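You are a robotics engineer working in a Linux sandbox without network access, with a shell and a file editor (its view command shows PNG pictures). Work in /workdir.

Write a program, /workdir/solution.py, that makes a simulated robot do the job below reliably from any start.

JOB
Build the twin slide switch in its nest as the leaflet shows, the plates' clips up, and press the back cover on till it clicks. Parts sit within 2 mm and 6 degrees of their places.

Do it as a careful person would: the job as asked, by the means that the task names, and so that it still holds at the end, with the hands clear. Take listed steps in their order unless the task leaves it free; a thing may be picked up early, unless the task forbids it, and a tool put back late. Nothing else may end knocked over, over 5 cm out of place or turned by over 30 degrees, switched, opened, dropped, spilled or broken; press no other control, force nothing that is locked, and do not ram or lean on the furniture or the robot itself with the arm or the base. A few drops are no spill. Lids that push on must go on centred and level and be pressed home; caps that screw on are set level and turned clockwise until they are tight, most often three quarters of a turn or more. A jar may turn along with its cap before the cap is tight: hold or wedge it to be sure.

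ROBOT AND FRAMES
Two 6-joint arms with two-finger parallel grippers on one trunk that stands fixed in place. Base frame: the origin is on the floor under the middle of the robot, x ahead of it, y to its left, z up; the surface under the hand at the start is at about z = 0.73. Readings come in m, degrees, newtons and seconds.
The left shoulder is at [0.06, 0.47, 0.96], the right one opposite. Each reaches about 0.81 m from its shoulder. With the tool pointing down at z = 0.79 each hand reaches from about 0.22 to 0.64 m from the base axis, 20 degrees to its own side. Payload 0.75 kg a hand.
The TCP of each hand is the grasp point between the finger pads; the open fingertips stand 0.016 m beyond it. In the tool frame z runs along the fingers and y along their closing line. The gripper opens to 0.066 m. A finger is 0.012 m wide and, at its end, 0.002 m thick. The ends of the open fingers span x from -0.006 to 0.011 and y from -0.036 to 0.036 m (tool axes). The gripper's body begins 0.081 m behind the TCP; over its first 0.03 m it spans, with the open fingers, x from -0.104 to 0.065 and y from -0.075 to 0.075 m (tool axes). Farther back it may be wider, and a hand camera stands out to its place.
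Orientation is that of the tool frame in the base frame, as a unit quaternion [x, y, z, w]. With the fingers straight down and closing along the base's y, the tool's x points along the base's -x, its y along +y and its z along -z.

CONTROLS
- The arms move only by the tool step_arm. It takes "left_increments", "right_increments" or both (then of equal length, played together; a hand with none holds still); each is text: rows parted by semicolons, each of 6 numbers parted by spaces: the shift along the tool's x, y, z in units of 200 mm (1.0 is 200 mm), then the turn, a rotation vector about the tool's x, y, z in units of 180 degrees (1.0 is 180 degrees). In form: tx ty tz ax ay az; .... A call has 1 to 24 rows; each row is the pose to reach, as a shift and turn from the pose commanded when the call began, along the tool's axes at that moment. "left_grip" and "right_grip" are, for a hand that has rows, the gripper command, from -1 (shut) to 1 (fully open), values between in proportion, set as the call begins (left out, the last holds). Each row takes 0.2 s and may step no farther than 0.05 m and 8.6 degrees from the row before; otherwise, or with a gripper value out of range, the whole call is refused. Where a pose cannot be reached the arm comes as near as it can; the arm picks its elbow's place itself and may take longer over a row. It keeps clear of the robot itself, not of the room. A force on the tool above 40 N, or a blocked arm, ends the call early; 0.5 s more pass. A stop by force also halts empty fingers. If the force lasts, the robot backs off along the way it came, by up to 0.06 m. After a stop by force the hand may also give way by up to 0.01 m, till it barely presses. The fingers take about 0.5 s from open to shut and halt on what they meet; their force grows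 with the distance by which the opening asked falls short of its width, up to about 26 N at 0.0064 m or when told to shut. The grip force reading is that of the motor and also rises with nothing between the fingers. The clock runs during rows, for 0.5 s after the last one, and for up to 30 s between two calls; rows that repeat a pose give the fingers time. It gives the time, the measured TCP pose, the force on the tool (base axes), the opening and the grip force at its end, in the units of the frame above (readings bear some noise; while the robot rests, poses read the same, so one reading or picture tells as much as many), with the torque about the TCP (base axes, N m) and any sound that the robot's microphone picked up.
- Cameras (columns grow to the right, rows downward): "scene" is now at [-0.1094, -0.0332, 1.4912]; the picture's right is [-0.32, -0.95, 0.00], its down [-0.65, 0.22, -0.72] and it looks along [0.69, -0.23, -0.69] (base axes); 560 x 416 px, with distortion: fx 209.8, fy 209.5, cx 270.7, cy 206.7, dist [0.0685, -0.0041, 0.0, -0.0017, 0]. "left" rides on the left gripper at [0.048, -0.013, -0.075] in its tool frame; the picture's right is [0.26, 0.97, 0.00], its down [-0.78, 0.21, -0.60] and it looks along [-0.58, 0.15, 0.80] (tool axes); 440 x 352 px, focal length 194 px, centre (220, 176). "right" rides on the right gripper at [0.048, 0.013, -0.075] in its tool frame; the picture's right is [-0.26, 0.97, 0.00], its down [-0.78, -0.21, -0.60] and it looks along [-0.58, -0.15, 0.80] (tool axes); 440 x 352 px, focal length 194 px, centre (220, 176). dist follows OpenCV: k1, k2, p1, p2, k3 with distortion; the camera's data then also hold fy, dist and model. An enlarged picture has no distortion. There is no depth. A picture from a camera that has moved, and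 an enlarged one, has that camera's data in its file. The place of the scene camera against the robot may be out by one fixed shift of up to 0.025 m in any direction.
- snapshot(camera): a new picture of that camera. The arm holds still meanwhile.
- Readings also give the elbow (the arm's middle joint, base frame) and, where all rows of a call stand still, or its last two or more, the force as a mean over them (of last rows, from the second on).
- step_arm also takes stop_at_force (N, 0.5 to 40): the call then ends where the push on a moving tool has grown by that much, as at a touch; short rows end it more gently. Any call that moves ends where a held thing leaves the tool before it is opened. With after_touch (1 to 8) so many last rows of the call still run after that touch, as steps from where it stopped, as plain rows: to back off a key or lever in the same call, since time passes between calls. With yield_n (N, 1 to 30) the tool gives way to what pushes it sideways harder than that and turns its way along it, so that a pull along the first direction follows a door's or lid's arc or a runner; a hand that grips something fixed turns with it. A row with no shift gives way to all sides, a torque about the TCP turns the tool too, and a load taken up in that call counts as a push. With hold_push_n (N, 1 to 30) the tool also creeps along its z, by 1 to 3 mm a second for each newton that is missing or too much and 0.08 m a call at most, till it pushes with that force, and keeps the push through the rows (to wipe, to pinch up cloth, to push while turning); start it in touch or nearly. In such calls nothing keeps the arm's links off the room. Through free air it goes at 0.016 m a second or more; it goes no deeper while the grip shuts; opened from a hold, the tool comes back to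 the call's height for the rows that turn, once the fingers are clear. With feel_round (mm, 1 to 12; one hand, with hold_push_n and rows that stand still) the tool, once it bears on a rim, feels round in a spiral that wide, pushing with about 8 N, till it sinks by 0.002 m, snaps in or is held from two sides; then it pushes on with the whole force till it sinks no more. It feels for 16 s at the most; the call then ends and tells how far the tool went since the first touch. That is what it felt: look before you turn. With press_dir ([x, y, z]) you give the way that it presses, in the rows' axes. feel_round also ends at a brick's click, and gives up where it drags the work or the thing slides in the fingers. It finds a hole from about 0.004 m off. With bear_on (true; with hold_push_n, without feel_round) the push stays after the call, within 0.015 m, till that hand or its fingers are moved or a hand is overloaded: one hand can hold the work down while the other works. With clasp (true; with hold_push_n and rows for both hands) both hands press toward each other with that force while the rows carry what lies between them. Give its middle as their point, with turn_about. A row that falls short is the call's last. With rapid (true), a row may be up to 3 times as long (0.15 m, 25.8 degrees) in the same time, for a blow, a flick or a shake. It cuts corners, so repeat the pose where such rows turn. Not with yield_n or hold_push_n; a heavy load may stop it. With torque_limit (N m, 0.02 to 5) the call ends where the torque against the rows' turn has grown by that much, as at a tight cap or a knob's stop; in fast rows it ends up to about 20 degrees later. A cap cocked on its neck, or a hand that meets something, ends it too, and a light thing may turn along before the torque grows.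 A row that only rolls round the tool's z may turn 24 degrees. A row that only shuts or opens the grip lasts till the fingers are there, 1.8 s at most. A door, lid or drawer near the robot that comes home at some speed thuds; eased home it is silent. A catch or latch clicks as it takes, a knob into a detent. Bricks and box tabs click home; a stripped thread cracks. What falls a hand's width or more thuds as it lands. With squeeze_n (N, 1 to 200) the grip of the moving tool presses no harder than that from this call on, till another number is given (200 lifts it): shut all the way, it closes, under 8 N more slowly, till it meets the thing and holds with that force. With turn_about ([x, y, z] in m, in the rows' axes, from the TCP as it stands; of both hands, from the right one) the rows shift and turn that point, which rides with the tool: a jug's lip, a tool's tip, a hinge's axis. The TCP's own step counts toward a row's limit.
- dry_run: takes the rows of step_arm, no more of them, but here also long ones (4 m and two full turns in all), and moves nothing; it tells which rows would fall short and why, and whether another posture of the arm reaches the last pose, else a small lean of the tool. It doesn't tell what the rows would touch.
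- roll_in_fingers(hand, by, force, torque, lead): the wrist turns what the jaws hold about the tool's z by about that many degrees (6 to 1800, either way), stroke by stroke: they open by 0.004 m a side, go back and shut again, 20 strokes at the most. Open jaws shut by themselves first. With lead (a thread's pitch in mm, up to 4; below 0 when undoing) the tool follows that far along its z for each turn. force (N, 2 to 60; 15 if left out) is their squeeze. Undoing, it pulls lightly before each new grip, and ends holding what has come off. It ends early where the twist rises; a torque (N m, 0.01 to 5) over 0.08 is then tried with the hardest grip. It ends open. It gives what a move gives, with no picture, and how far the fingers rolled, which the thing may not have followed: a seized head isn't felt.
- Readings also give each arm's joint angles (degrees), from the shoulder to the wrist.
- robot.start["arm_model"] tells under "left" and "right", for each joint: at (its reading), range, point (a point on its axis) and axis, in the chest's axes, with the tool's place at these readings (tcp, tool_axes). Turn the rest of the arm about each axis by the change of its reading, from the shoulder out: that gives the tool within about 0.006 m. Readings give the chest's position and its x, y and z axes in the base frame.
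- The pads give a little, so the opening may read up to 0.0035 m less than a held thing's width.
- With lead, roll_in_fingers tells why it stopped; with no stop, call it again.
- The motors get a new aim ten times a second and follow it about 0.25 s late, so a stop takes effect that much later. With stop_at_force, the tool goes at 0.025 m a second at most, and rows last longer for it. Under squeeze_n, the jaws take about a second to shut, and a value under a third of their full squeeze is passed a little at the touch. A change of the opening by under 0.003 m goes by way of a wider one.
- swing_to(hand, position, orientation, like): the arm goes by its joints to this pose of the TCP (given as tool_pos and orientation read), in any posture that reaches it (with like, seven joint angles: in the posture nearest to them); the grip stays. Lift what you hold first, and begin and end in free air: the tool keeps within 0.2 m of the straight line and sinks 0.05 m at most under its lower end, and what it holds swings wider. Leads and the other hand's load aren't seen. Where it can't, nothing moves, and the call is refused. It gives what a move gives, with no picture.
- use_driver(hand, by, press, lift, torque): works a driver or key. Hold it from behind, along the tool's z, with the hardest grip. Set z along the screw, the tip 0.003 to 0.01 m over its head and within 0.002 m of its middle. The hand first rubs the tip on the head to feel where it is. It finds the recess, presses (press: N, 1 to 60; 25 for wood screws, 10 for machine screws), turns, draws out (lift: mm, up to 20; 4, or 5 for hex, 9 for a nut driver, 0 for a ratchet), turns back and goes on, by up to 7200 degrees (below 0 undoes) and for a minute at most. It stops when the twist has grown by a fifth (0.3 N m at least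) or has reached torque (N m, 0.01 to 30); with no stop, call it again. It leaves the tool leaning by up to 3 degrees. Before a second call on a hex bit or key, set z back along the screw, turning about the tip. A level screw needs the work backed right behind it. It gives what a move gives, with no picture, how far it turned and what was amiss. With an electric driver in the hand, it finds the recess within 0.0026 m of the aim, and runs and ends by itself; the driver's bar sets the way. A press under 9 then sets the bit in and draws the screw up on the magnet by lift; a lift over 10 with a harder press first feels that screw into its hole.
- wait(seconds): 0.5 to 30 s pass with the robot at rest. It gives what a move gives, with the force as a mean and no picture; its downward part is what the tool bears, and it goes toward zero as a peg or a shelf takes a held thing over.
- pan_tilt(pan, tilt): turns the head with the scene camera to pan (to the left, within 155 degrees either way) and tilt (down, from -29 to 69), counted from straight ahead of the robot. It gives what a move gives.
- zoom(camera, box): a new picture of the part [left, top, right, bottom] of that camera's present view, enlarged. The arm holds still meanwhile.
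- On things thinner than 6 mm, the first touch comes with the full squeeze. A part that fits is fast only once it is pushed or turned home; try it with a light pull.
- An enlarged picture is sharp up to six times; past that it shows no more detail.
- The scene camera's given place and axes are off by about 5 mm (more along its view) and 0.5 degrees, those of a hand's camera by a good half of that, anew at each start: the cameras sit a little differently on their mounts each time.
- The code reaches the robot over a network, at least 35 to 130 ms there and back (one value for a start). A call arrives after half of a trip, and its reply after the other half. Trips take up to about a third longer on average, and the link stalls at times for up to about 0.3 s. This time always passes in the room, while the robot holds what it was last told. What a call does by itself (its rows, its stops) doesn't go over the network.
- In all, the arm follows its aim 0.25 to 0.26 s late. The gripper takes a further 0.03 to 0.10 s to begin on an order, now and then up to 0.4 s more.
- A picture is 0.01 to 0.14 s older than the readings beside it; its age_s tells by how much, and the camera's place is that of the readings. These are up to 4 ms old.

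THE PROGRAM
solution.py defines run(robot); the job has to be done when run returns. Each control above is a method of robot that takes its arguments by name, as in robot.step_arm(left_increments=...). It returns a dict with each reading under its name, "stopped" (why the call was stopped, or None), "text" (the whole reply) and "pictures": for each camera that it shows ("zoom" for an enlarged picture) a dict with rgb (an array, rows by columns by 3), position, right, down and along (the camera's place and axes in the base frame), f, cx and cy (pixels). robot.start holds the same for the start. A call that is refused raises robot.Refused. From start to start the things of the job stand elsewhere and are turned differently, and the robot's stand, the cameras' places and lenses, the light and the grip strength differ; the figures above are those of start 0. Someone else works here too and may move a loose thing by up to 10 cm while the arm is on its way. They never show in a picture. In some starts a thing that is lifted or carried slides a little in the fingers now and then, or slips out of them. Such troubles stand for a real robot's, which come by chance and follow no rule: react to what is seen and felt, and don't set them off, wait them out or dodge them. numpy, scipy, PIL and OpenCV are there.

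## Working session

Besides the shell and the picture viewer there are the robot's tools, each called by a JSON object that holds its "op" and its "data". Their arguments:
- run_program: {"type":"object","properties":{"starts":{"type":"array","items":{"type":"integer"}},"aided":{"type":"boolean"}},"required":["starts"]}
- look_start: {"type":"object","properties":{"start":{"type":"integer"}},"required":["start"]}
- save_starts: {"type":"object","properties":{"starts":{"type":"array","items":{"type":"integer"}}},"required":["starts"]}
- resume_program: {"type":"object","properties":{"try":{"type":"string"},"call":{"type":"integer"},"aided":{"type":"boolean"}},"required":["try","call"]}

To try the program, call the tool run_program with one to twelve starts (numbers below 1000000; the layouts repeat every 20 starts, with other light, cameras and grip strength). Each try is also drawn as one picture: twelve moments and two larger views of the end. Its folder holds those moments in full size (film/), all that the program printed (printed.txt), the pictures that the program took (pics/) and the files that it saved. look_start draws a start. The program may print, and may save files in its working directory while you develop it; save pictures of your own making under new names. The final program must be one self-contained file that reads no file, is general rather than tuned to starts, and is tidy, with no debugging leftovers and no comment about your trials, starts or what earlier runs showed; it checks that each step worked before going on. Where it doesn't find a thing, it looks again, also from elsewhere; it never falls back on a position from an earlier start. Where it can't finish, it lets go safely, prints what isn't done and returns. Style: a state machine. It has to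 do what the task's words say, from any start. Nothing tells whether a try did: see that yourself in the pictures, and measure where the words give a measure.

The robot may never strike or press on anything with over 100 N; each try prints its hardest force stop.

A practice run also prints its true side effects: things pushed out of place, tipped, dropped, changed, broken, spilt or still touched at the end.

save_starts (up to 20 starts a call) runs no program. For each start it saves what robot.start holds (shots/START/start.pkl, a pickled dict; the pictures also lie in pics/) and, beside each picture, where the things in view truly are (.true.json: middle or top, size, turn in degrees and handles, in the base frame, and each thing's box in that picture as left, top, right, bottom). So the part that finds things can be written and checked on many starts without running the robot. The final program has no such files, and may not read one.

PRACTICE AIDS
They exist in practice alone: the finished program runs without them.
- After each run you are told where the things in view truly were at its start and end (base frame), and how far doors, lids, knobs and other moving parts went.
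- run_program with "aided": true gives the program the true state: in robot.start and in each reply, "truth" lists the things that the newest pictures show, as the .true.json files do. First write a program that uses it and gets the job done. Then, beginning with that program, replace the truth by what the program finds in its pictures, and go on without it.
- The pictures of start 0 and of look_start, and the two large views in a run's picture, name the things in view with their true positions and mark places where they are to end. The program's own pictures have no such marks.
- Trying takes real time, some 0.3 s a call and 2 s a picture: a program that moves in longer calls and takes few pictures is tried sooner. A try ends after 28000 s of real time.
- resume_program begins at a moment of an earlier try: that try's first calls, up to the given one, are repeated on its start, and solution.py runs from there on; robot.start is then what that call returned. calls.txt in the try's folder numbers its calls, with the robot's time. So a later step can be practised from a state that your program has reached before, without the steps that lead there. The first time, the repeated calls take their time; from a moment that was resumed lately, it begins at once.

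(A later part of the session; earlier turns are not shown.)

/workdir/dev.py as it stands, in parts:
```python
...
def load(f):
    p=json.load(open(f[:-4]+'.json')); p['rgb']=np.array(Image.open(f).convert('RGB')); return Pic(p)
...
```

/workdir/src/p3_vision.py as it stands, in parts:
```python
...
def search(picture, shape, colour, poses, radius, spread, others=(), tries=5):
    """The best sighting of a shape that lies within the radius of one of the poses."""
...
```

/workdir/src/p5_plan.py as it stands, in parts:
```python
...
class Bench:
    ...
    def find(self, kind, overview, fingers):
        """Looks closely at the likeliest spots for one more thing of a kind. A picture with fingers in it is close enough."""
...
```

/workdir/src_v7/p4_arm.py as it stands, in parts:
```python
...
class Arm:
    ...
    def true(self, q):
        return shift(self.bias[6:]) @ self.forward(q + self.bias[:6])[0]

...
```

```bash
cd /workdir && sed -n 271,540p src/p6_job.py; cat src/devhook.py src/devjob.py
```

```text
            part.pose = facing_away(part.pose)
        self.bench.seated.append(part)
        self.steps.pop(0)
        self.effort = self.tries = self.faults = 0
        return self.choose if self.steps else self.press

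    def press(self):
        """Pushes on the middle of the cover with the shut fingers, ever harder, till it clicks."""
        bench, space, cover = self.bench, Space(self.bench), self.bench.seated[-1]
        self.tries += 1
        poses = shift(apply(cover.pose, 26 * MM * Z)) @ pointing(Fingers.TIP)
        costs = np.array([space.cost(arm, above(poses, 8 * MM), 0) + np.maximum(arm.joints(poses)[0][:, 1] / DEG - 56, 0)
                          + 3 * (1 + poses[:, 2, 2]) for arm in self.arms])
        side, k = np.unravel_index(costs.argmin(), costs.shape)
        arm, touch = self.use(self.arms[side]), inverse(cover.pose) @ poses[k]
        arm.glide(space.path(arm, above(poses[k], 35 * MM)))
        self.sight_nest()
        arm.line(above(cover.pose @ touch, 25 * MM), **arm.grip(0))
        arm.lower_to(above(cover.pose @ touch, 4 * MM))
        arm.touch_down(14 * MM)
        q = arm.q
        for force in range(4, 25, 4):
            was_home = self.clicked
            arm.press(q, force)
            dbg('  PRESS', force, difference(arm.pose, arm.true(q)) / UNITS, _LOG['calls'][-1][2][arm.side + '_mean force'])  #DBG
            if was_home and force > 8:
                break
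        arm.relax()
        arm.rise(45 * MM)
        return self.check_click

    def check_click(self):
        if self.clicked:
            return self.finish
        return self.press if self.tries < 3 else self.give_up

    def finish(self):
        self.use(None)
        print('The switch is built and its cover has clicked home.')

    # states: mishaps

    def recover(self):
        """Gets the hand clear after a step that didn't work, and goes on with the part if it is still held."""
        arm = self.arm
        for each in self.arms:
            each.relax()
        if self.grasp is not None and self.part not in self.bench.loose and self.holds():
            self.tries += 1
            arm.rise(20 * MM)
            return self.carry
        if self.grasp is not None and self.part not in self.bench.loose:
            # The part has slipped out, and is looked for where it should have fallen.
            self.part.pose = self.part.kind.grounded(self.held, self.bench.ground(*self.held[:2, 3]))
            self.bench.loose.append(self.part)
        if self.grasp is not None:
            self.part.mishaps.append(arm.pose)
            self.let_go(12 * MM)
            return self.choose
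        if arm and arm.pose[2, 3] < BENCH + 0.1:
            arm.rise(45 * MM)
        return self.survey if self.steps else self.check_click

    def give_up(self):
        print('Not done:', ', '.join([f'seating the {step.kind.name}' for step in self.steps] + ['pressing the cover home']))
        if self.grasp is not None:
            with suppress(Trouble, self.robot.Refused):
                self.arm.rise(self.bench.ground(*self.held[:2, 3]) - self.part.kind.bottom(self.held))
            self.let_go(12 * MM)
        self.use(None)

    # the hands

    def use(self, arm):
        """Makes an arm the working one and parks the other."""
        for other in self.arms:
            if other is not arm:
                self.park(other)
        self.arm = arm
        return arm

    def park(self, arm):
        target = shift(0.22, np.sign(arm.shoulder[1]) * 0.55, 1.0) @ turn(np.pi * Y)
        if norm(arm.pose[:3, 3] - target[:3, 3]) > 0.08:
            arm.glide(Space(self.bench).path(arm, target))

    def holds(self):
        return -4.5 * MM < self.arm.gap - self.pick.width < 2.5 * MM

    @property
    def held(self):
        return self.arm.pose @ inverse(self.grasp)

    @property
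    def standing(self):
        """How much higher the held part is than where it may be let go (mm)."""
        return (self.held[2, 3] - self.seat(self.steps[0].release)[2, 3]) / MM

    @property
    def clicked(self):
        return any(arm.heard_click for arm in self.arms)

    def let_go(self, room):
        self.arm.jaws(self.pick.width + room)
        self.grasp = None
        self.arm.rise(45 * MM)

    def sink(self):
        self.arm.touch_down((self.standing - self.steps[0].stop) * MM)
        dbg('  FELT', difference(inverse(self.seat(self.steps[0].release)) @ self.held, np.eye(4)) / UNITS)  #DBG

    # the seats

    @property
    def wanted(self):
        return [step.kind for step in self.steps]

    @property
    def base(self):
        """The nest's pose; once the frame is in, the pose that the nest would have if the frame lay true in it."""
        seated = self.bench.seated
        return above(seated[0].pose, -STEPS[0].height * MM) if seated else self.bench.nest.pose

    def along(self, pose):
        """How far along the channels a part lies from their middle."""
        return apply(inverse(self.base), pose[:3, 3])[0]

    def note_slider(self, picture):
        """Maps the slider under the plate: it lies with the plate or, if that rides on a lip, at the end of its travel."""
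        slider = self.bench.seated[-2]
        end = lone_lip(picture, self.part.pose, slider.kind.colour) if self.faults < 4 else 0
        place = end * TRAVEL if end else self.along(self.part.pose)
        slider.pose = shift(self.base[:3, 0] * (place - self.along(slider.pose))) @ slider.pose
        self.on_lip, self.slider_offset = bool(end), 0.0

    def seats(self, height):
        """The poses in which the step's part is right, at some height (mm). A plate follows its slider."""
        step = self.steps[0]
        seat = self.base @ shift(self.slider_offset, step.across * MM, height * MM)
        return [seat] if step.kind is A_PLATE else [seat, seat @ HALF_TURN]

    def seat(self, height):
        return min(self.seats(height), key=lambda pose: angle(pose, self.goal))

    def sits(self, pose, play):
        miss = difference(inverse(self.seat(self.steps[0].height)) @ pose, np.eye(4)) / UNITS
        return np.all(np.abs(miss) < (play, 1.8, 3, 6, 3.3, 4))

    # the hands' cameras

    def around(self, thing):
        """Whatever may hide a thing from the hand's camera."""
        held = [] if self.grasp is None else [(self.part.kind.shape, self.held)]
        return [self.arm.fingers()] + held + self.bench.bodies(thing)

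    def spread(self, thing):
        """How far from its place on the map the hand's camera may see a thing (mm, degrees)."""
        return np.hypot(self.arm.spread(thing.centre), thing.slack)

    def leeway(self, thing):
        return min(2.5 * self.spread(thing)[:2].max() + 4, 40) * MM

    def surroundings(self, thing):
        corners = apply(thing.pose, thing.kind.shape.corners.reshape(-1, 3))
        return np.concatenate([corners + 0.7 * self.leeway(thing) * way for way in (X, -X, Y, -Y)])

    def adopt(self, picture, thing, found, known):
        """Corrects the arm by a sighting of a large thing that lies level, and then the thing by the picture."""
        arm, kind, centre = self.arm, thing.kind, shift(thing.kind.shape.centre)
        if not arm.learn(found.pose @ centre, known @ centre, found.doubt + np.diag((thing.slack * UNITS) ** 2)):
            return False
        seen = arm.pose @ arm.camera @ inverse(picture.pose) @ found.pose
        picture.pose = arm.pose @ arm.camera
        self.bench.move(thing, fit(picture, kind.shape, kind.colour, seen, thing.slack, self.around(thing), 1.2, known).pose)
        return True

    def sight(self, picture, fixture):
        """Finds a fixture in the hand's picture, and makes the arm, the map and the picture agree on it."""
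        kind, spread = fixture.kind, self.spread(fixture)
        known = kind.grounded(kind.levelled(fixture.pose), BENCH)
        poses = [above(known, rise * spread[2] * MM) @ turn(twist * spread[5] * DEG * Z) for rise in (0, -1, 1) for twist in (0, -1, 1)]
        far = search(picture, kind.shape, kind.colour, poses, self.leeway(fixture), 2.5 * spread, self.around(fixture))
        near = search(picture, kind.shape, kind.colour, [known], 0, 1.5 * spread, self.around(fixture))
        found = near if near.quality + 0.15 / spread[:2].max() > far.quality else far
        dbg('  fixture', kind.name, 'q %.2f seen %.2f' % near[1:3], 'far %.2f' % far.quality, (far.pose - near.pose)[:3, 3] / MM, 'spread', spread)  #DBG
        if found.quality < 0.25 or not self.adopt(picture, fixture, found, known):
            self.arm.doubt *= 1.5
            return False
        fixture.slack = np.array([0.7, 0.7, 0.6, 0.3, 0.3, 0.4])
        return True

    def sight_nest(self):
        """Measures the nest, the frame in it and the part in the fingers, all in one picture."""
        arm, bench = self.arm, self.bench
        held = np.empty((0, 3)) if self.grasp is None else apply(self.held, self.part.kind.shape.corners.reshape(-1, 3) * 1.1)
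        for _ in range(3):
            picture = arm.look(np.r_[self.surroundings(bench.nest), held])
            if self.grasp is not None:
                self.measure_grasp(picture, 0.25)
            if self.sight(picture, bench.nest):
                break
            arm.rise(12 * MM)
        else:
            raise Trouble('the hand camera cannot make out the nest')
        if bench.seated and self.steps:
            frame, middle = bench.seated[0], above(bench.nest.pose, STEPS[0].height * MM)
            found = fit(picture, FRAME, 'dark', middle, (0.6, 0.6, 0.05, 0.05, 0.05, 0.8), self.around(frame), 1.3)
            dbg('  frame q %.2f' % found.quality, difference(inverse(bench.nest.pose) @ found.pose, np.eye(4)) / UNITS)  #DBG
            correction = found.pose @ inverse(frame.pose)
            for thing in bench.seated if found.quality > 0.3 else ():
                thing.pose = correction @ thing.pose
        return picture

    def look_around(self, spot):
        self.bench.review(self.wanted, self.arm.look(cube(spot, 80 * MM)), self.arm.fingers())

    def forget_part(self):
        self.bench.letdowns.append((self.part.kind, self.part.centre))
        self.bench.loose.remove(self.part)

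    def locate(self):
        """Finds the part in the hand's picture, however it lies."""
        arm, bench, part, kind = self.arm, self.bench, self.part, self.part.kind
        fixture = bench.support(part.centre, 8 * MM)
        points = cube(part.centre, 0.7 * (self.leeway(part) + kind.shape.radius))
        picture = arm.look(np.r_[points, self.surroundings(fixture)] if fixture else points)
        if fixture:
            self.sight(picture, fixture)
        tight = np.hypot(arm.spread(part.centre), (20, 20, 0.7, 0.5, 0.5, 10))
        loose = np.hypot(tight, (0, 0, 2, 4, 4, 0))
        groups = [([part.pose], loose, 0.07)]
        for level in bench.levels(part.centre):
            poses = kind.lying(np.r_[part.centre[:2], level])
            groups += [([pose for pose in poses if lies_flat(pose)], tight, 0),
                       ([pose for pose in poses if not lies_flat(pose)], loose, 0.07)]
        if part.mishaps:
            groups.append((kind.lying(np.r_[part.centre[:2], bench.ground(*part.centre[:2])], kind.askew), np.hypot(loose, (0, 0, 6, 8, 8, 0)), 0.07))
        options = []
        for poses, spread, handicap in (group for group in groups if group[0]):
            found = search(picture, kind.shape, kind.colour, poses, self.leeway(part), spread, self.around(part), 4)
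            options.append((found.quality - handicap - min(bench.misfit(kind.shape, found.pose) / (15 * MM), 0.2), found))
        found = max(options, key=lambda option: option[0])[1]
        dbg('  located q %.2f' % found.quality, show_pose(found.pose, kind), 'options', ' '.join('%.2f/%.2f' % (s, f.quality) for s, f in options))  #DBG
        if found.quality > self.GOOD:
            part.pose = found.pose
        return found.quality > self.GOOD

    def measure_grasp(self, picture, slack):
        """Measures where the part sits in the fingers, between whose pads it may have slid."""
        arm, kind = self.arm, self.part.kind
        if not self.holds():
            raise Trouble(f'the {kind.name} has slipped out of the fingers')
        found = measure_held(picture, kind.shape, kind.colour, self.held, slack, [arm.fingers()] + self.bench.bodies(), arm.pose[:3, :3])
        dbg('  in hand q %.2f' % found.quality, 'moved', difference(inverse(arm.pose) @ found.pose @ shift(kind.shape.centre), inverse(self.grasp) @ shift(kind.shape.centre)) / UNITS, 'gap %.1f' % (arm.gap / MM))  #DBG
        self.grasp = inverse(found.pose) @ arm.pose


def run(robot):
    job = Job(robot)
    job.run(job.prepare)


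# ================================================================ DEV HOOK (not in the final program)
import pickle as _pk, time as _time, traceback as _tb
np.set_printoptions(precision=2, suppress=True, linewidth=200)
_LOG = {'calls': [], 'fits': [], 'notes': []}
def dbg(*a):
    _LOG['notes'].append((len(_LOG['calls']) - 1, ' '.join(str(x) for x in a)))
class _Logged:
    def __init__(s, robot):
        s._r = robot; s.start = robot.start; s.Refused = robot.Refused
        _LOG['views'] = RESUME[2] if globals().get('RESUME') else {c: dict({k: np.array(p[k]).tolist() for k in ('f', 'cx', 'cy', 'position', 'right', 'down', 'along')}, rgb=np.shape(p['rgb'])) for c, p in robot.start['pictures'].items()}
        _LOG['calls'].append(('start', {}, {k: v for k, v in robot.start.items() if k != 'pictures'}))
    def __getattr__(s, name):
        if name.startswith('__'): raise AttributeError(name)
        def f(**kw):
            try: r = getattr(s._r, name)(**kw)
            except s.Refused as e:
                dbg('REFUSED', name, e); print('REFUSED', name, e); raise
            _LOG['calls'].append((name, kw, {k: v for k, v in r.items() if k != 'pictures'}))
            for p in r.get('pictures', {}).values(): p['tag'] = len(_LOG['calls']) - 1
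            return r
        return f
_pinit = Picture.__init__
def _pi(self, data):
    _pinit(self, data); self.tag = data.get('tag', 0)
Picture.__init__ = _pi
def _sname(sh):
    if isinstance(sh, Fingers): return ('Fingers', 2 * abs(sh.corners[0][0][1]))
    return next((k for k, v in globals().items() if v is sh and k.isupper()), '?')
_fit, _search, _depth = fit, search, [0]
def _rec(kind, picture, shape, pose, r, others):
    _LOG['fits'].append(dict(kind=kind, tag=picture.tag, cam=picture.pose.copy(), shape=_sname(shape), start=pose, pose=r.pose, q=r.quality, seen=r.seen,
                             others=[(_sname(s), T) for s, T in others]))
def fit(picture, shape, colour, pose, spread, others=(), *a, **k):
    r = _fit(picture, shape, colour, pose, spread, others, *a, **k)
    if not _depth[0]: _rec('fit', picture, shape, pose, r, others)
    return r
def search(picture, shape, colour, poses, radius, spread, others=(), *a, **k):
    _depth[0] += 1
    try: r = _search(picture, shape, colour, poses, radius, spread, others, *a, **k)
    finally: _depth[0] -= 1
    _rec('search', picture, shape, poses[0], r, others)
    return r
_measure = measure
def measure(picture, shape, colour, pose, spread, others=(), *a, **k):
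    _depth[0] += 1
    try: r = _measure(picture, shape, colour, pose, spread, others, *a, **k)
    finally: _depth[0] -= 1
    _rec('measure', picture, shape, pose, r, others)
    return r
_held = measure_held
def measure_held(picture, shape, colour, pose, spread, others=(), *a, **k):
    _depth[0] += 1
    try: r = _held(picture, shape, colour, pose, spread, others, *a, **k)
    finally: _depth[0] -= 1
    _rec('measure', picture, shape, pose, r, others)
    return r
_run = run
def run(robot):
    try: _run(_Logged(robot))
    except Exception: print(_tb.format_exc()[-900:])
    finally:
        if not globals().get('REPLAY'): _pk.dump(_LOG, open('log.pkl', 'wb'))

import io as _io, zlib as _zl, base64 as _b64
_LOG['states'] = []
class _P(_pk.Pickler):
    def persistent_id(s, o):
        if isinstance(o, _Logged): return 'robot'
        if isinstance(o, Picture): return 'None'
        if isinstance(o, (Kind, Shape, Step)): 
            if isinstance(o, Step): return 'STEPS[%d]' % STEPS.index(o)
            return next(k for k, v in globals().items() if v is o and k.isupper())
        if type(o).__module__ == __name__ and not isinstance(o, type):
            return None
        if isinstance(o, type) and o.__name__ in globals() and globals()[o.__name__] is o: return o.__name__
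def _freeze(job):
    f = _io.BytesIO(); _P(f).dump(job); return _zl.compress(f.getvalue(), 4)
def _thaw(blob, robot):
    u = _pk.Unpickler(_io.BytesIO(_zl.decompress(blob))); u.persistent_load = lambda k: eval(k, globals(), {'robot': robot}); return u.load()
def enter(job, state):
    t = [c[2]['time_s'] for c in _LOG['calls'] if 'time_s' in c[2]][-1]
    dbg(state.__name__.upper(), 't=%.0f' % t)
    if not globals().get('REPLAY'):
        _LOG['states'].append((len(_LOG['calls']) - 1, state.__name__, _freeze(job)))
    stop = globals().get('STOP')
    if stop and stop(job, state): raise SystemError('STOP')
def show_pose(T, kind):
    return '%s yaw %.0f tilt %.0f' % (np.round(apply(T, kind.shape.centre) / MM, 1), np.arctan2(T[1, 0], T[0, 0]) / DEG, np.arccos(min(1, T[2, 2])) / DEG)
def show_pick(p):
    return ('TWIST%d ' % p.twist if p.twist else '') + 'cost %.1f %s lean %.0f (on part %.0f) width %.0f open %.0f q %s' % (p.cost, p.arm.side, np.arccos(min(1, -p.pose[2, 2])) / DEG, np.arccos(min(1, -p.grasp[2, 2])) / DEG, p.width / MM, p.opening / MM, np.round(p.arm.joints(p.pose)[0] / DEG))
if globals().get('RESUME'):
    def _run(robot):
        robot.start = dict(robot.start, pictures={c: dict(v, rgb=np.zeros(v['rgb'])) for c, v in RESUME[2].items()})
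        job = _thaw(_b64.b64decode(RESUME[1]), robot)
        job.run(getattr(job, RESUME[0]))
```

```bash
cd /workdir && cat fin.py; ls runs | tail -30; python3 fin.py $(ls runs | grep -E '^03[2-4]_')
```

```text
# final truth offsets (dx,dy,dz mm) from the nominal places, from the last aided truth of each part
import pickle,numpy as np,sys
for r in sys.argv[1:]:
    L=pickle.load(open(f'/workdir/runs/{r}/log.pkl','rb')); last={}
    cov=[x for c in L['calls'][::-1] for x in c[2].get('truth',[]) if 'frame' in x['name']]
    if not cov: continue
    y0=round((cov[0]['centre'][1]*1e3+80)/50)*50-80
    for c in L['calls']:
        for x in c[2].get('truth',[]):
            p=np.round(np.array(x['centre'])*1e3); k=[w for w in('frame','slider','plate','terminal','cover') if w in x['name'] and 'punch' not in x['name']]
            if not k or abs(p[1]-y0)>12 or abs(p[0]-490)>28 or p[2]>790: continue
            x0=490 if k[0] in('frame','cover') else 508 if p[0]>490 else 472
            last[k[0][0].upper()+('' if x0==490 else 'f' if x0>490 else 'n')]=(int(p[0]-x0),int(p[1]-y0),int(p[2]-dict(frame=756,slider=748,plate=760,terminal=772,cover=763)[k[0]]))
    print(r,' '.join('%s%d,%d%s%s'%(k,v[0],v[1],',%d'%v[2] if v[2] else '','*' if np.linalg.norm(v)>=2 else '') for k,v in sorted(last.items(),key=lambda kv:'FSPTC'.index(kv[0][0]))))
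031_start13311
031_start14412
031_start15516
031_start16617
031_start17709
031_start18805
032_start15516
032_start20100
032_start21201
032_start22303
032_start23406
032_start24513
032_start25618
032_start26719
033_start21201
033_start23406
033_start30010
033_start31014
033_start32003
033_start33008
033_start34002
033_start35007
034_start40108
034_start41216
034_start42309
034_start43413
034_start44511
034_start45604
034_start46715
034_start47800
032_start15516 F1,0 Sf1,1 Sn0,0 Pf1,1 Pn0,0 Tf0,1 Tn1,1 C1,0
032_start20100 F0,-1 Sf0,0 Sn0,0 Pf0,0 Pn1,-1 Tf1,-1 Tn1,0 C0,-1
032_start21201 F0,0 Sf0,1,1 Sn-1,1,1 Pf0,1
032_start22303 F0,0 Sf0,1 Sn-1,0 Pf0,1 Pn0,0 Tf0,1 Tn0,0 C0,0
032_start23406 
032_start24513 F0,-1 Sf1,-2* Sn1,1 Pf0,-2* Pn1,0 Tf0,-1 Tn1,0 C0,-1
032_start25618 F1,-1 Sf0,-1 Sn1,0 Pf0,0 Pn1,0 Tf0,-1 Tn1,0 C1,-1
032_start26719 F1,0 Sf0,1 Sn0,0 Pf0,1 Pn0,1 Tf0,0 Tn1,1 C1,0
033_start21201 F1,-1 Sf0,0 Sn0,0 Pf1,-1 Pn0,1 Tf0,0 Tn1,0 C1,-1
033_start23406 F1,0 Sn1,0 Sf1,0 Pf0,0 Pn1,0 Tf0,0 Tn1,0 C1,0
033_start30010 F1,-1 Sf1,-1 Sn1,1 Pf0,-1 Pn1,1 Tf0,-1 Tn1,-1 C1,-1
033_start31014 
033_start32003 F1,7,-7*
033_start33008 F0,0 Sf0,3,1* Sn0,1,1 Pf1,0,2*
033_start34002 F0,-1 Sf0,1 Sn1,-2* Pf0,1 Pn1,-1 Tf0,-1 Tn1,0 C0,-1
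033_start35007 F0,-1
034_start40108 F1,-1 Sf1,-1 Sn0,0 Pf0,-2* Pn1,0 Tf1,-1 Tn1,0 C1,-1
034_start41216 F0,0 Sf1,0 Sn0,1 Pf0,-1 Pn0,1 Tf0,0 Tn0,0 C0,0
034_start42309 F0,0 Sf0,-1 Sn0,1 Pf0,-1 Pn1,0 Tf0,0 Tn1,0 C0,0
034_start43413 F1,0 Sf1,-1 Sn1,-1 Pf0,-1 Pn1,-2* Tf0,0 Tn1,-1 C1,0
034_start44511 F1,-1 Sf1,0 Sn0,0 Pf0,0 Pn1,0 Tf0,0 Tn1,-1 C1,-1
034_start45604 F1,0 Sf0,1 Sn0,1 Pf1,1 Pn1,0 Tf1,0 Tn1,1 C1,0
034_start46715 F1,-1 Sf1,-3* Sn0,0 Pf0,-3* Pn1,0 Tf0,-1 Tn0,-1 C1,-1
034_start47800 F1,0 Sf0,-1 Sn0,-1 Pf0,-1 Pn1,0 Tf0,-1 Tn1,0 C1,0
```

```bash
cd /workdir && cat > drift.py <<'E'
# per plate: felt offset, picture offset, truth y over time, circles of its terminal
import pickle,numpy as np,sys,re
for r in sys.argv[1:]:
    L=pickle.load(open(f'/workdir/runs/{r}/log.pkl','rb'))
    cov=[x for c in L['calls'][::-1] for x in c[2].get('truth',[]) if 'frame' in x['name']]
    if not cov: continue
    y0=round((cov[0]['centre'][1]*1e3+80)/50)*50-80
    ev=[]
    last={}
    for i,c in enumerate(L['calls']):
        for x in c[2].get('truth',[]):
            p=np.round(np.array(x['centre'])*1e3); k=[w for w in('frame','plate') if w in x['name'] and 'punch' not in x['name']]
            if not k or abs(p[1]-y0)>12 or abs(p[0]-490)>28 or p[2]>762: continue
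            key='F' if k[0]=='frame' else 'Pf' if p[0]>490 else 'Pn'
            v=int(p[1]-y0)
            if last.get(key)!=v: ev.append((i+0.1,'%s=%d'%(key,v))); last[key]=v
    for i,t in L['notes']:
        if t.startswith('  SEATED'):
            m=re.search(r'\[\s*(\S+)',t); ev.append((i+0.2,'|%s(%.1f)|'%(t.split()[1][:3]+t.split()[2][:2],float(m.group(1)))))
        if 'FELT round' in t: ev.append((i,'o'))
        if 'CENTRE off' in t: ev.append((i,'c'+t.split()[2]))
        if 'CENTRE wide' in t: ev.append((i,'w'+t.split()[2]))
        if t.startswith('PRESS'): ev.append((i,'PRESS'))
    s=' '.join(e for i,e in sorted(ev,key=lambda e:e[0]))
    s=s[s.find('|gresl'):]
    print(r[4:],re.sub(r'(o )+',lambda m:'o%d '%(len(m.group(0))//2),s))
E
python3 drift.py $(ls runs | grep -E '^03[1-4]_')
```

```text
start11102 |gresl(1.3)| F=0 Pf=1 F=1 Pf=2 Pf=3 F=-1 w-0.9 Pf=2 c-1.9 c-0.5 Pf=0 c-0.6 c-0.6 c-0.3 |swipl(-0.4)| Pn=-1 F=0 w0.1 Pn=0 Pf=1 c0.2 F=1 Pn=1 Pn=0 |swipl(-0.1)| F=0 |terbl(-0.5)| |terbl(0.2)| F=1 Pn=1 PRESS |bacco(0.6)| F=0 Pn=0 Pf=0 F=1 Pn=1 Pf=1
start12207 |gresl(-1.5)| F=-1 F=0 Pf=-1 F=1 Pf=0 w0.8 F=0 Pf=-1 c1.8 c0.5 F=1 Pf=0 c0.5 c0.3 |swipl(0.6)| F=0 Pn=1 F=1 Pn=3 w-1.5 Pn=2 c-1.1 c0.9 F=0 Pn=0 c-0.3 Pn=1 |swipl(-0.1)| |terbl(1.0)| |terbl(0.9)| Pn=0 Pf=-1 Pn=1 Pf=0 Pn=0 Pf=-1 F=1 Pn=1 Pf=0 F=0 PRESS |bacco(-0.3)| Pn=0 Pf=-1 Pf=0
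start13311 |gresl(-0.6)| Pf=3 Pf=2 Pf=1 Pf=-1 w1.5 c1.7 c0.7 Pf=0 c-0.3 |swipl(0.3)| Pn=1 F=-1 Pn=2 w0.4 Pn=0 Pf=-1 c0.2 Pf=0 |swipl(0.1)| Pf=-1 Pf=0 |terbl(0.5)| |terbl(0.2)| F=0 Pn=1 PRESS |bacco(0.5)| Pn=0
start14412 |gresl(-0.6)| Pf=-1 Pf=0 Pf=2 w-0.5 Pf=0 c-0.5 c0.7 Pf=-1 c-0.2 Pf=0 |swipl(-0.6)| Pn=-1 Pf=1 Pn=0 Pf=0 Pn=2 w0.5 Pn=-1 c0.5 c-0.4 Pn=0 c0.1 Pn=-1 |swipl(0.5)| |terbl(-0.0)| Pn=0 Pf=1 |terbl(-0.4)| Pf=0 PRESS |bacco(0.5)| Pf=1
start15516 |gresl(-0.2)| F=-1 Pf=1 w-0.7 c-1.4 c-0.6 Pf=0 c-0.0 F=0 Pf=-1 |swipl(0.7)| Pn=0 Pf=0 Pn=1 w0.3 F=-1 Pf=-1 Pn=-1 c0.2 F=0 |swipl(-0.0)| Pn=0 F=1 Pn=1 o1 F=0 Pf=1 Pn=0 |terbl(0.9)|
start16617 |gresl(1.3)| Pf=-3 F=1 Pf=0 w0.3 F=0 c0.3 Pf=-1 F=1 Pf=0 |swipl(0.3)| Pn=3 Pn=4 F=0 Pf=-1 Pn=3 w-1.0 F=-1 Pn=1 c-1.7 c-1.3 c-0.5 Pn=0 c-0.4 Pf=-2 |swipl(-0.3)| F=0 Pf=-1 F=1 Pf=0 Pn=1 o1 |terbl(-1.9)| F=0 Pf=-1 Pn=0 o2 Pn=1 o1 Pn=0 o1 Pn=1 Pn=0 |terbl(-0.8)| F=-1 Pf=-2 PRESS |bacco(-0.3)| F=0 Pf=-1 Pn=1 Pn=0
start17709 |gresl(-0.4)| Pf=-2 Pf=-3 F=1 Pf=1 w-0.7 F=0 c-1.0 c0.1 Pf=0 |swipl(0.7)| Pn=1 Pn=0 Pf=-1 Pn=-1 Pf=0 Pn=2 w-0.9 Pn=1 c-0.7 c-0.3 Pf=-1 Pn=0 |swipl(0.3)| Pf=0 Pf=-1 o1 |terbl(-0.5)| |terbl(0.7)| F=-1 Pn=-1 F=0 Pn=0 PRESS |bacco(0.3)| Pn=-1 F=-1 F=0 Pn=0
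start18805 |gresl(0.5)| Pf=-2 Pf=-4 Pf=0 w0.1 c-0.0 |swipl(-0.4)| w-0.9 c-1.7 c-0.5 F=-1 Pf=-1 c-0.3 Pn=-1 |swipl(0.6)| |terbl(-0.7)| |terbl(-0.7)| F=0 Pf=0 F=-1 Pf=-1 F=0 Pf=0 Pf=-1 F=-1 PRESS |bacco(-0.4)| F=0 Pf=0
start15516 |gresl(-0.5)| Pf=1 Pf=2 Pf=3 F=-1 Pf=2 w0.4 Pf=0 c-0.3 F=0 |swipl(-0.4)| F=-1 Pn=-2 Pn=-1 F=0 Pf=1 Pn=0 F=-1 Pf=0 Pn=2 w-0.5 Pn=0 c-0.6 c-0.4 c-0.1 |swipl(-0.3)| F=0 |terbl(0.5)| Pf=1 Pn=1 |terbl(0.2)| Pn=0 F=-1 Pf=0 F=0 Pf=1 PRESS |bacco(0.1)|
start20100 |gresl(-0.9)| w-1.3 F=-1 c-1.7 c-1.0 c-1.0 c-0.9 c-0.5 c-0.7 c-0.4 F=0 Pf=0 |swipl(-0.5)| F=-1 Pn=-2 F=0 Pn=1 Pf=1 w0.2 Pn=0 c0.5 c0.5 c-0.4 c-0.9 Pn=1 c0.5 Pn=0 |swipl(0.2)| Pf=0 |terbl(0.4)| Pn=-1 Pn=0 |terbl(-0.0)| F=-1 Pn=-1 PRESS |bacco(0.7)| F=0 F=-1
start21201 |gresl(0.8)| Pf=2 w-1.2 Pf=1 c-0.6 c0.5 c0.1 |swipl(-0.3)|
start22303 |gresl(-2.7)| Pf=-1 Pf=3 w-2.8 c-2.3 c0.4 c1.2 c-1.2 Pf=2 c0.9 Pf=0 c0.6 c0.0 |swipl(-0.9)| Pn=-2 Pn=-1 Pf=1 Pn=1 Pf=0 w-0.0 F=-1 Pn=0 c-0.4 c0.4 Pn=-1 c-1.0 Pn=0 c0.1 Pn=-1 |swipl(-0.1)| F=0 Pn=0 Pf=1 |terbl(0.1)| |terbl(0.1)| Pf=0 Pf=1 PRESS |bacco(0.8)| F=1 F=0
start23406 
start24513 |gresl(-0.3)| Pf=-3 Pf=-1 w0.6 F=0 c0.5 c0.4 c0.4 |swipl(0.9)| Pn=1 Pn=3 w0.5 Pn=2 c0.8 c0.7 c-1.0 Pn=3 c0.7 Pn=2 c0.1 |swipl(-1.7)| w1.1 F=-1 Pf=-2 Pn=0 c0.5 c0.2 |swipl(-0.2)| |terbl(-0.1)| F=0 Pf=-1 Pn=1 |terbl(-0.8)| F=1 F=0 F=1 F=0 Pn=0 PRESS |bacco(-0.1)| F=-1 Pf=-2 F=0 F=-1
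start25618 |gresl(-0.4)| Pf=-1 Pf=-2 Pf=-1 w1.1 F=1 c1.4 c1.1 Pf=0 c0.6 c-0.2 Pf=1 |swipl(-0.5)| Pn=1 Pn=3 w-1.1 Pn=2 c-1.3 c0.2 F=0 Pn=0 |swipl(0.2)| Pf=0 |terbl(-0.3)| Pn=1 |terbl(0.5)| Pn=0 Pn=1 Pn=0 Pn=1 Pn=0 PRESS |bacco(-0.3)| F=-1
start26719 |gresl(-1.5)| Pf=2 w0.3 Pf=0 c0.2 |swipl(-0.3)| F=0 Pf=1 Pn=0 w1.2 Pn=-1 c1.6 c-0.3 Pn=1 |swipl(-0.1)| |terbl(0.4)| Pn=0 F=1 Pn=1 F=0 |terbl(0.6)| Pf=0 Pn=0 F=-1 F=0 Pf=1 Pn=1 PRESS |bacco(0.1)| F=1 F=0
start21201 |gresl(0.9)| Pf=-1 Pf=-2 F=-1 Pf=-3 F=0 Pf=0 w-0.1 c0.1 |swipl(-0.1)| Pn=1 Pn=0 Pf=-1 Pn=-1 Pf=0 w0.8 c1.2 c0.9 c-0.1 Pn=1 |swipl(-0.6)| F=1 F=0 |terbl(-0.1)| F=1 F=0 Pn=0 o1 Pn=1 o2 Pn=0 o2 Pn=2 |terbl(-0.4)| F=1 F=0 PRESS |bacco(0.1)| Pn=1 F=-1 Pf=-1
start23406 |gresl(-0.8)| F=-1 F=1 Pf=-1 w0.6 c1.3 c0.6 Pf=0 c0.4 |swipl(0.4)| F=0 Pn=3 w-1.8 Pn=2 c-1.5 c1.4 F=-1 Pn=-1 Pf=-1 c0.8 Pn=0 c-0.7 F=0 Pn=1 c-0.4 F=-1 |swipl(-1.2)| F=0 Pf=0 w0.6 Pn=-1 c1.6 c0.2 Pn=0 |swipl(-0.5)| Pn=1 Pn=0 F=-1 Pf=-1 o1 F=0 Pf=0 |terbl(-0.0)| |terbl(-0.2)| Pn=1 Pf=1 F=1 F=0 F=1 PRESS |bacco(0.3)| F=0 Pn=0 Pf=0
start30010 |gresl(-0.7)| F=0 F=-1 Pf=-3 Pf=-4 Pf=-5 F=0 Pf=0 w1.4 Pf=-1 c2.0 c0.3 Pf=0 |swipl(-0.8)| Pn=-2 Pn=-3 Pn=1 w0.7 Pn=-1 c0.9 c0.8 c-0.6 Pn=0 c0.2 |swipl(0.4)| |terbl(1.4)| Pf=1 F=1 F=0 Pf=0 F=-1 Pf=-1 Pn=-1 F=0 Pf=0 Pn=0 F=1 Pf=1 Pn=1 o1 F=0 Pf=0 Pn=0 o2 Pn=-1 o1 Pn=0 o1 F=-1 Pf=-1 Pn=-1 Pn=0 F=0 Pf=0 Pn=1 o1 Pn=0 o1 F=-1 Pf=-1 o1 Pn=-1 o1 F=0 Pf=0 Pn=1 o1 F=-1 Pf=-1 F=0 Pf=0 F=1 Pf=1 Pn=3 o1 F=0 Pn=2 o1 Pf=0 o1 Pn=1 o1 Pn=3 o1 Pn=2 F=-1 Pf=-1 Pn=1 |terbl(1.4)| F=0 Pf=0 F=-1 Pf=-1 PRESS |bacco(-0.8)|
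start31014 
start32003 7
start33008 |gresl(1.6)| w2.8 c3.2 c0.7 c-0.8 c-0.3 Pf=0 |swipl(-0.1)|
start34002 |gresl(1.5)| Pf=0 w-0.7 c-0.3 Pf=1 |swipl(-1.0)| w0.0 Pf=0 Pf=1 c0.7 c0.1 |swipl(-0.6)| Pn=-2 Pn=3 w0.3 Pn=0 c0.4 c-0.5 c0.3 |swipl(0.6)| Pn=-1 |terbl(-0.5)| F=1 Pn=0 F=0 |terbl(0.2)| F=1 F=0 Pn=-1 Pn=0 PRESS |bacco(0.2)| Pn=-1 F=-1 Pf=0 F=0 Pf=1 F=-1
start35007 |
start40108 |gresl(-1.8)| w2.5 F=1 w0.9 w0.3 Pf=-1 c0.8 c0.5 F=0 c0.2 Pf=0 |swipl(0.2)| F=-1 Pf=-1 Pn=-6 |swipl(0.3)| F=0 Pf=0 Pn=3 w-1.3 F=-1 Pf=-1 Pn=1 c-1.2 c-0.3 Pn=0 |swipl(-1.2)| F=0 Pn=1 w-1.4 F=-1 Pn=0 w0.3 F=0 c0.5 c-1.5 Pn=2 c0.0 F=-1 Pf=-2 Pn=0 Pf=-1 |swipl(-0.4)| Pf=-2 Pf=-1 |terbl(0.3)| |terbl(0.4)| F=0 Pn=1 Pn=0 F=-1 Pf=-2 PRESS |bacco(-0.6)|
start41216 |gresl(0.8)| F=0 Pf=-1 Pf=0 F=-1 Pf=3 w-1.1 Pf=1 c-1.2 c-0.0 F=0 Pf=0 Pf=-1 |swipl(0.8)| Pn=0 Pn=1 |swipl(-2.6)| |terbl(-0.0)| Pf=0 |terbl(-0.6)| Pf=-1 Pn=0 F=-1 F=0 F=-1 PRESS |bacco(0.5)| F=0 Pn=1
start42309 |gresl(-0.4)| Pf=0 Pf=-1 Pf=-2 F=1 Pf=3 w-0.1 Pf=0 c0.5 c0.1 |swipl(0.2)| F=0 Pn=-5 Pf=-1 |swipl(3.6)| F=-1 Pf=-2 F=1 Pn=2 Pf=-1 w-1.5 F=0 Pn=1 F=1 Pn=2 w-0.1 Pn=0 c0.5 c-1.5 F=0 Pn=2 c-0.4 Pn=1 c-1.0 F=1 c-0.0 F=0 Pn=0 |swipl(-0.2)| Pn=1 F=1 |terbl(1.7)| Pf=0 Pf=-1 |terbl(0.6)| F=0 F=1 Pf=0 Pf=-1 PRESS |bacco(0.7)| F=0 Pn=0
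start43413 |gresl(-1.5)| F=-1 Pf=-5 |swipl(0.8)| Pf=-4 Pf=-3 F=0 F=-1 Pf=1 Pf=0 Pf=-1 F=0 Pf=0 w0.0 Pf=-1 c0.3 |swipl(0.7)| Pn=1 Pn=0 Pn=2 Pf=0 w0.2 Pn=-1 c0.3 |swipl(0.6)| Pf=-1 |terbl(0.4)| Pn=-2 |terbl(-0.1)| Pn=-1 Pf=0 F=1 F=0 PRESS |bacco(0.8)| Pn=-2 Pf=-1
start44511 |gresl(2.0)| Pf=2 F=-1 Pf=1 |swipl(1.5)| c-4.4 c1.2 Pf=-4 c0.1 F=0 Pf=-3 Pf=-4 |swipl(-0.1)| Pf=-3 F=1 Pf=3 w-1.3 F=0 Pf=1 Pf=2 w-0.8 Pf=1 c-0.6 c-0.2 |swipl(-0.7)| Pn=2 Pf=0 w-0.8 Pn=0 c-0.3 |swipl(-0.5)| |terbl(-0.1)| |terbl(0.5)| Pn=1 Pf=1 F=-1 Pn=0 Pf=0 F=0 Pn=1 Pf=1 PRESS |bacco(-0.0)| Pn=0 Pf=0 F=-1
start45604 |gresl(-0.7)| Pf=2 F=0 Pf=3 w-0.3 F=-1 Pf=0 c-0.5 c-0.5 c-0.3 |swipl(-0.3)| F=0 Pn=-2 |swipl(-1.0)| Pn=-3 F=1 Pf=1 o1 F=0 Pn=4 F=1 Pn=5 F=0 Pn=1 w-0.4 Pn=0 c0.2 |swipl(0.5)| |terbl(-0.3)| |terbl(0.2)| Pf=0 Pf=1 PRESS |bacco(-0.3)|
start46715 |gresl(0.2)| Pf=1 F=1 Pf=2 F=0 w-1.6 Pf=1 w0.7 Pf=0 c0.5 c-0.3 Pf=1 Pf=0 |swipl(0.3)| Pn=0 Pn=-1 Pf=-1 F=-1 Pn=-2 F=0 Pn=-1 w0.3 Pn=0 c-0.5 c0.8 F=-1 Pn=-1 c0.3 |swipl(0.4)| F=0 Pn=0 Pf=0 F=1 Pn=1 Pf=1 o1 F=0 Pn=0 Pf=0 o4 F=1 F=0 F=1 o1 F=0 o1 F=1 Pf=1 o1 F=0 Pf=0 o1 Pf=1 o1 Pf=0 Pf=-1 F=1 Pn=1 Pf=0 o1 F=0 o1 Pf=-1 o1 Pn=0 o1 F=1 Pn=1 Pf=0 o1 F=0 Pf=-1 F=1 Pf=0 o2 F=0 Pf=-1 o2 Pn=0 Pf=0 o1 Pn=1 Pf=-1 Pf=-2 Pn=0 Pn=1 Pf=-1 F=1 o1 F=0 o2 Pf=-2 o1 Pf=0 o1 Pf=-1 Pf=-3 F=1 Pf=-2 o3 F=0 Pf=-3 o1 Pf=-2 o1 F=1 F=0 |terbl(-1.7)| |terbl(0.1)| Pn=0 Pf=-3 F=-1 PRESS |bacco(-1.0)|
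start47800 |gresl(0.4)| F=1 o1 F=0 Pf=2 F=1 Pf=3 F=0 Pf=2 |swipl(0.7)| Pf=1 w-0.1 c-0.8 c-0.4 F=-1 c0.0 F=0 |swipl(-1.2)| F=-1 Pf=-2 w1.4 Pf=0 w0.4 Pf=-1 c0.7 c0.9 F=0 c0.2 Pf=0 |swipl(-0.5)| Pn=0 w0.8 Pn=-1 c1.0 c0.6 Pn=0 c0.2 |swipl(-0.6)| |terbl(-0.4)| |terbl(0.2)| Pf=-1 Pf=0 PRESS |bacco(-0.2)| Pf=-1
```

```bash
cd /workdir && ls shots | head -3; ls shots/0/pics; python3 -c "
import json
for x in json.load(open('shots/0/pics/000_scene.true.json')) if isinstance(json.load(open('shots/0/pics/000_scene.true.json')),list) else json.load(open('shots/0/pics/000_scene.true.json')).items(): print(x)
" | cut -c1-260 | head -40
```

```text
0
1
10
000_left.json
000_left.png
000_left.true.json
000_right.json
000_right.png
000_right.true.json
000_scene.json
000_scene.png
000_scene.true.json
('time_s', 0.0)
('things', [{'name': 'slide switch frame', 'centre': [0.368, 0.173, 0.74], 'size': [0.059, 0.063, 0.021], 'yaw': 2.0, 'tilt': 0, 'foot_top_z': [0.73, 0.751], 'box': [162, 272, 182, 294]}, {'name': 'green slider', 'centre': [0.574, 0.241, 0.738], 'size': [0.042
```

```bash
cd /workdir && cat fl.py; python3 fl.py terminal $(ls runs | grep -E '^03[0-4]_') | cut -c1-230
```

```text
# felt heights at the seats against the true heights: python3 fl.py KIND RUN...
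import pickle,sys,numpy as np
K=sys.argv[1]; Z0=dict(frame=756,slider=748,plate=760,terminal=772,cover=763)[K]; clean=[]
for r in sys.argv[2:]:
    L=pickle.load(open(f'runs/{r}/log.pkl','rb')); part=''; seq=[]; side=''
    fr=[x for c in L['calls'][::-1] for x in c[2].get('truth',[]) if 'frame' in x['name']]
    if not fr: continue
    for n,t in L['notes']+[(0,'CHOOSE')]:
        if t.startswith('  part '): part=t
        if t.startswith('  pick'): side=t.split('cost ')[1].split()[1][0]+t.split('lean ')[1].split()[0]
        if K in part.split(' pick')[0] and t.startswith('  FELT') and 'bench' not in t:
            v=np.array(t.split('[')[1].split(']')[0].split(),float)
            c=[x for x in L['calls'][n][2].get('truth',[]) if K in x['name'] and x['centre'][2]>.745 and abs(x['centre'][1]-fr[0]['centre'][1])<.01]
            x=max(c,key=lambda x:x['centre'][2]) if c else None
            seq.append(('~' if 'round' in t else 'F',v[2],x['centre'][2]*1e3-Z0 if x else np.nan))
        if t.startswith(('CHOOSE','PRESS')) and seq:
            if len(seq)==1: clean.append(seq[0][1:])
            else: print(r[1:3],r[9:],side,' '.join('%s%.1f(%.0f)'%s for s in seq[:14]))
            seq=[]
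c=np.array(clean); print('single',len(c),np.sort(c[:,0]).round(1).tolist()); print('true',np.unique(c[:,1].round(),return_counts=True))
30 1040 l25 F3.3(0) ~2.9(-1) ~2.7(-1) ~3.0(0) ~2.5(-1) ~3.1(-1) F2.6(-1) ~2.4(-1) ~2.9(-1) ~2.9(-1) ~2.4(-1) ~2.6(-1) F3.0(-1) ~2.5(-1)
30 1040 r25 F2.6(0) ~2.5(0) ~2.4(0) ~2.5(0) ~2.9(0) ~2.9(0) F2.5(0) ~2.1(0) ~2.1(0) ~2.4(0) ~2.2(0) ~2.4(0) F2.2(0) ~2.2(0)
31 15516 r25 F3.0(2) ~0.9(0) F0.9(0)
31 16617 r35 F1.3(0) ~1.1(-1)
31 16617 l20 F1.8(0) ~1.5(0) ~1.5(0) ~1.5(0) ~1.2(0)
31 17709 l15 F1.5(-1) ~1.1(-1)
33 21201 l0 F1.8(0) ~1.9(0) ~1.8(0) ~1.7(0) ~1.7(0) ~1.6(0)
33 23406 l14 F2.2(2) ~-0.7(-1) F-0.7(-1)
33 30010 r25 F9.8(4) F5.6(0) ~5.3(0) ~5.2(0) ~5.0(0) ~5.8(0) ~5.8(0) F5.9(0) ~5.7(0) ~5.6(0) ~5.7(0) ~5.6(0) ~6.0(0) F5.5(0)
34 46715 r36 F2.6(0) ~1.8(-1) ~2.0(-1) ~1.7(-1) ~1.8(-1) ~2.1(-1) F1.9(-1) ~1.7(-1) ~1.8(-1) ~1.7(-1) ~1.9(-1) ~2.1(-1) F1.9(-1) ~2.2(0)
single 56 [-0.6, -0.3, -0.3, -0.2, -0.1, -0.1, 0.0, 0.0, 0.1, 0.2, 0.2, 0.2, 0.2, 0.2, 0.2, 0.3, 0.3, 0.3, 0.4, 0.5, 0.5, 0.5, 0.5, 0.5, 0.5, 0.5, 0.6, 0.6, 0.6, 0.6, 0.6, 0.7, 0.7, 0.7, 0.8, 0.8, 0.8, 0.8, 0.8, 0.8, 0.8, 0.8, 0.9
true (array([0., 1., 2.]), array([41,  7,  8]))
```

```bash
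cd /workdir && for k in frame slider plate cover; do echo == $k; python3 fl.py $k $(ls runs | grep -E '^0(29|3[0-4])_') | cut -c1-200; done
```

```text
== frame
29 29 l10 F3.0(4) ~2.9(4) ~0.3(1) F0.3(1)
29 32 r10 F2.7(3) ~1.5(2) F1.5(2) ~1.2(2)
29 37 l20 F4.2(5) ~3.4(4) ~3.0(4) ~3.4(4) ~0.7(1) F0.7(1)
29 39 r5 F3.2(4) ~2.9(3) ~0.1(1) F0.1(1)
30 5049 l10 F3.2(4) ~3.2(4) ~0.8(1) F0.6(1)
31 17709 l10 F7.1(4) F6.7(4) F3.8(1) ~4.1(1) ~4.0(1) ~3.8(1) ~3.9(1) ~3.9(1) F6.3(3) F6.6(3) F3.9(1) ~3.8(1) ~3.9(1) ~3.8(1)
31 17709 l10 F3.0(4) ~2.9(4) ~0.2(1) F0.2(1)
32 20100 l20 F3.8(3) ~1.5(1) F1.0(1)
32 23406 l10 F11.3(nan) F11.2(nan) F10.6(nan) F10.6(nan) F8.8(nan) F10.2(nan)
32 26719 r5 F2.7(3) ~2.7(3) ~-0.0(1) F-0.0(1)
33 33008 l0 F2.6(3) ~1.6(3) ~0.6(1)
34 40108 l0 F3.4(4) ~1.6(2) F1.4(2) ~1.4(2) ~0.7(1)
34 42309 l10 F5.4(3) ~5.5(4) ~5.3(4) ~2.3(1) F1.9(1) ~1.9(1) ~1.6(1)
34 46715 l25 F4.3(1) ~4.0(1) ~4.1(0) ~3.9(1) ~3.7(0) ~3.6(1) F3.4(1) ~3.3(0) ~3.4(0) ~3.1(0) ~2.9(0) ~3.0(1) F2.7(1) ~2.8(0)
single 34 [0.0, 0.1, 0.1, 0.1, 0.2, 0.2, 0.3, 0.3, 0.3, 0.3, 0.4, 0.4, 0.4, 0.4, 0.4, 0.4, 0.4, 0.4, 0.4, 0.6, 0.6, 0.6, 0.6, 0.6, 0.6, 0.6, 0.6, 0.6, 0.7, 0.7, 0.7, 0.7, 0.8, 1.0]
true (array([1., 2.]), array([33,  1]))
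== slider
single 89 [-6.6, -6.5, -5.9, -5.9, -5.8, -5.6, -5.6, -5.6, -5.6, -5.6, -5.5, -5.5, -5.4, -5.4, -5.4, -5.4, -5.4, -5.3, -5.3, -5.3, -5.3, -5.3, -5.2, -5.2, -5.2, -5.2, -5.2, -5.1, -5.0, -5.0, -5.0, -5.
true (array([2., 3., 4., 5., 6., 7., 9.]), array([ 5,  5, 19, 28, 23,  5,  4]))
== plate
30 7055 l25 F5.3(5) ~4.8(5) ~5.1(5) ~5.2(5) ~4.9(5) ~5.2(5) F5.2(5) ~5.1(5) ~5.4(5) ~5.5(5) ~4.9(5) ~5.6(5) F5.2(5) ~5.5(5)
30 7055 l25 F5.4(5) ~5.4(5) ~5.6(5) ~5.7(5) ~5.1(5) ~5.5(5) F5.5(5) ~5.1(5) ~5.2(5) ~5.6(5) ~5.1(5) ~5.5(5) F5.6(5) ~5.5(5)
34 45604 r10 F5.1(4) ~1.8(2) F2.1(2)
34 47800 r35 F4.2(4) ~1.6(2) F1.7(2)
single 84 [-1.2, -0.8, -0.8, -0.6, -0.5, -0.4, -0.2, -0.1, 0.0, 0.0, 0.1, 0.1, 0.2, 0.2, 0.4, 0.4, 0.4, 0.4, 0.4, 0.4, 0.4, 0.5, 0.6, 0.6, 0.6, 0.6, 0.6, 0.6, 0.6, 0.6, 0.6, 0.7, 0.7, 0.8, 0.8, 0.8, 0
true (array([0., 1., 2., 3.]), array([22, 32, 10, 20]))
== cover
single 39 [-1.4, -1.1, -1.0, -0.9, -0.8, -0.7, -0.7, -0.6, -0.6, -0.6, -0.5, -0.5, -0.5, -0.5, -0.5, -0.4, -0.4, -0.4, -0.4, -0.3, -0.3, -0.3, -0.3, -0.3, -0.2, -0.2, -0.2, -0.2, -0.1, -0.1, -0.1, -0.
true (array([0., 1.]), array([ 6, 33]))
```

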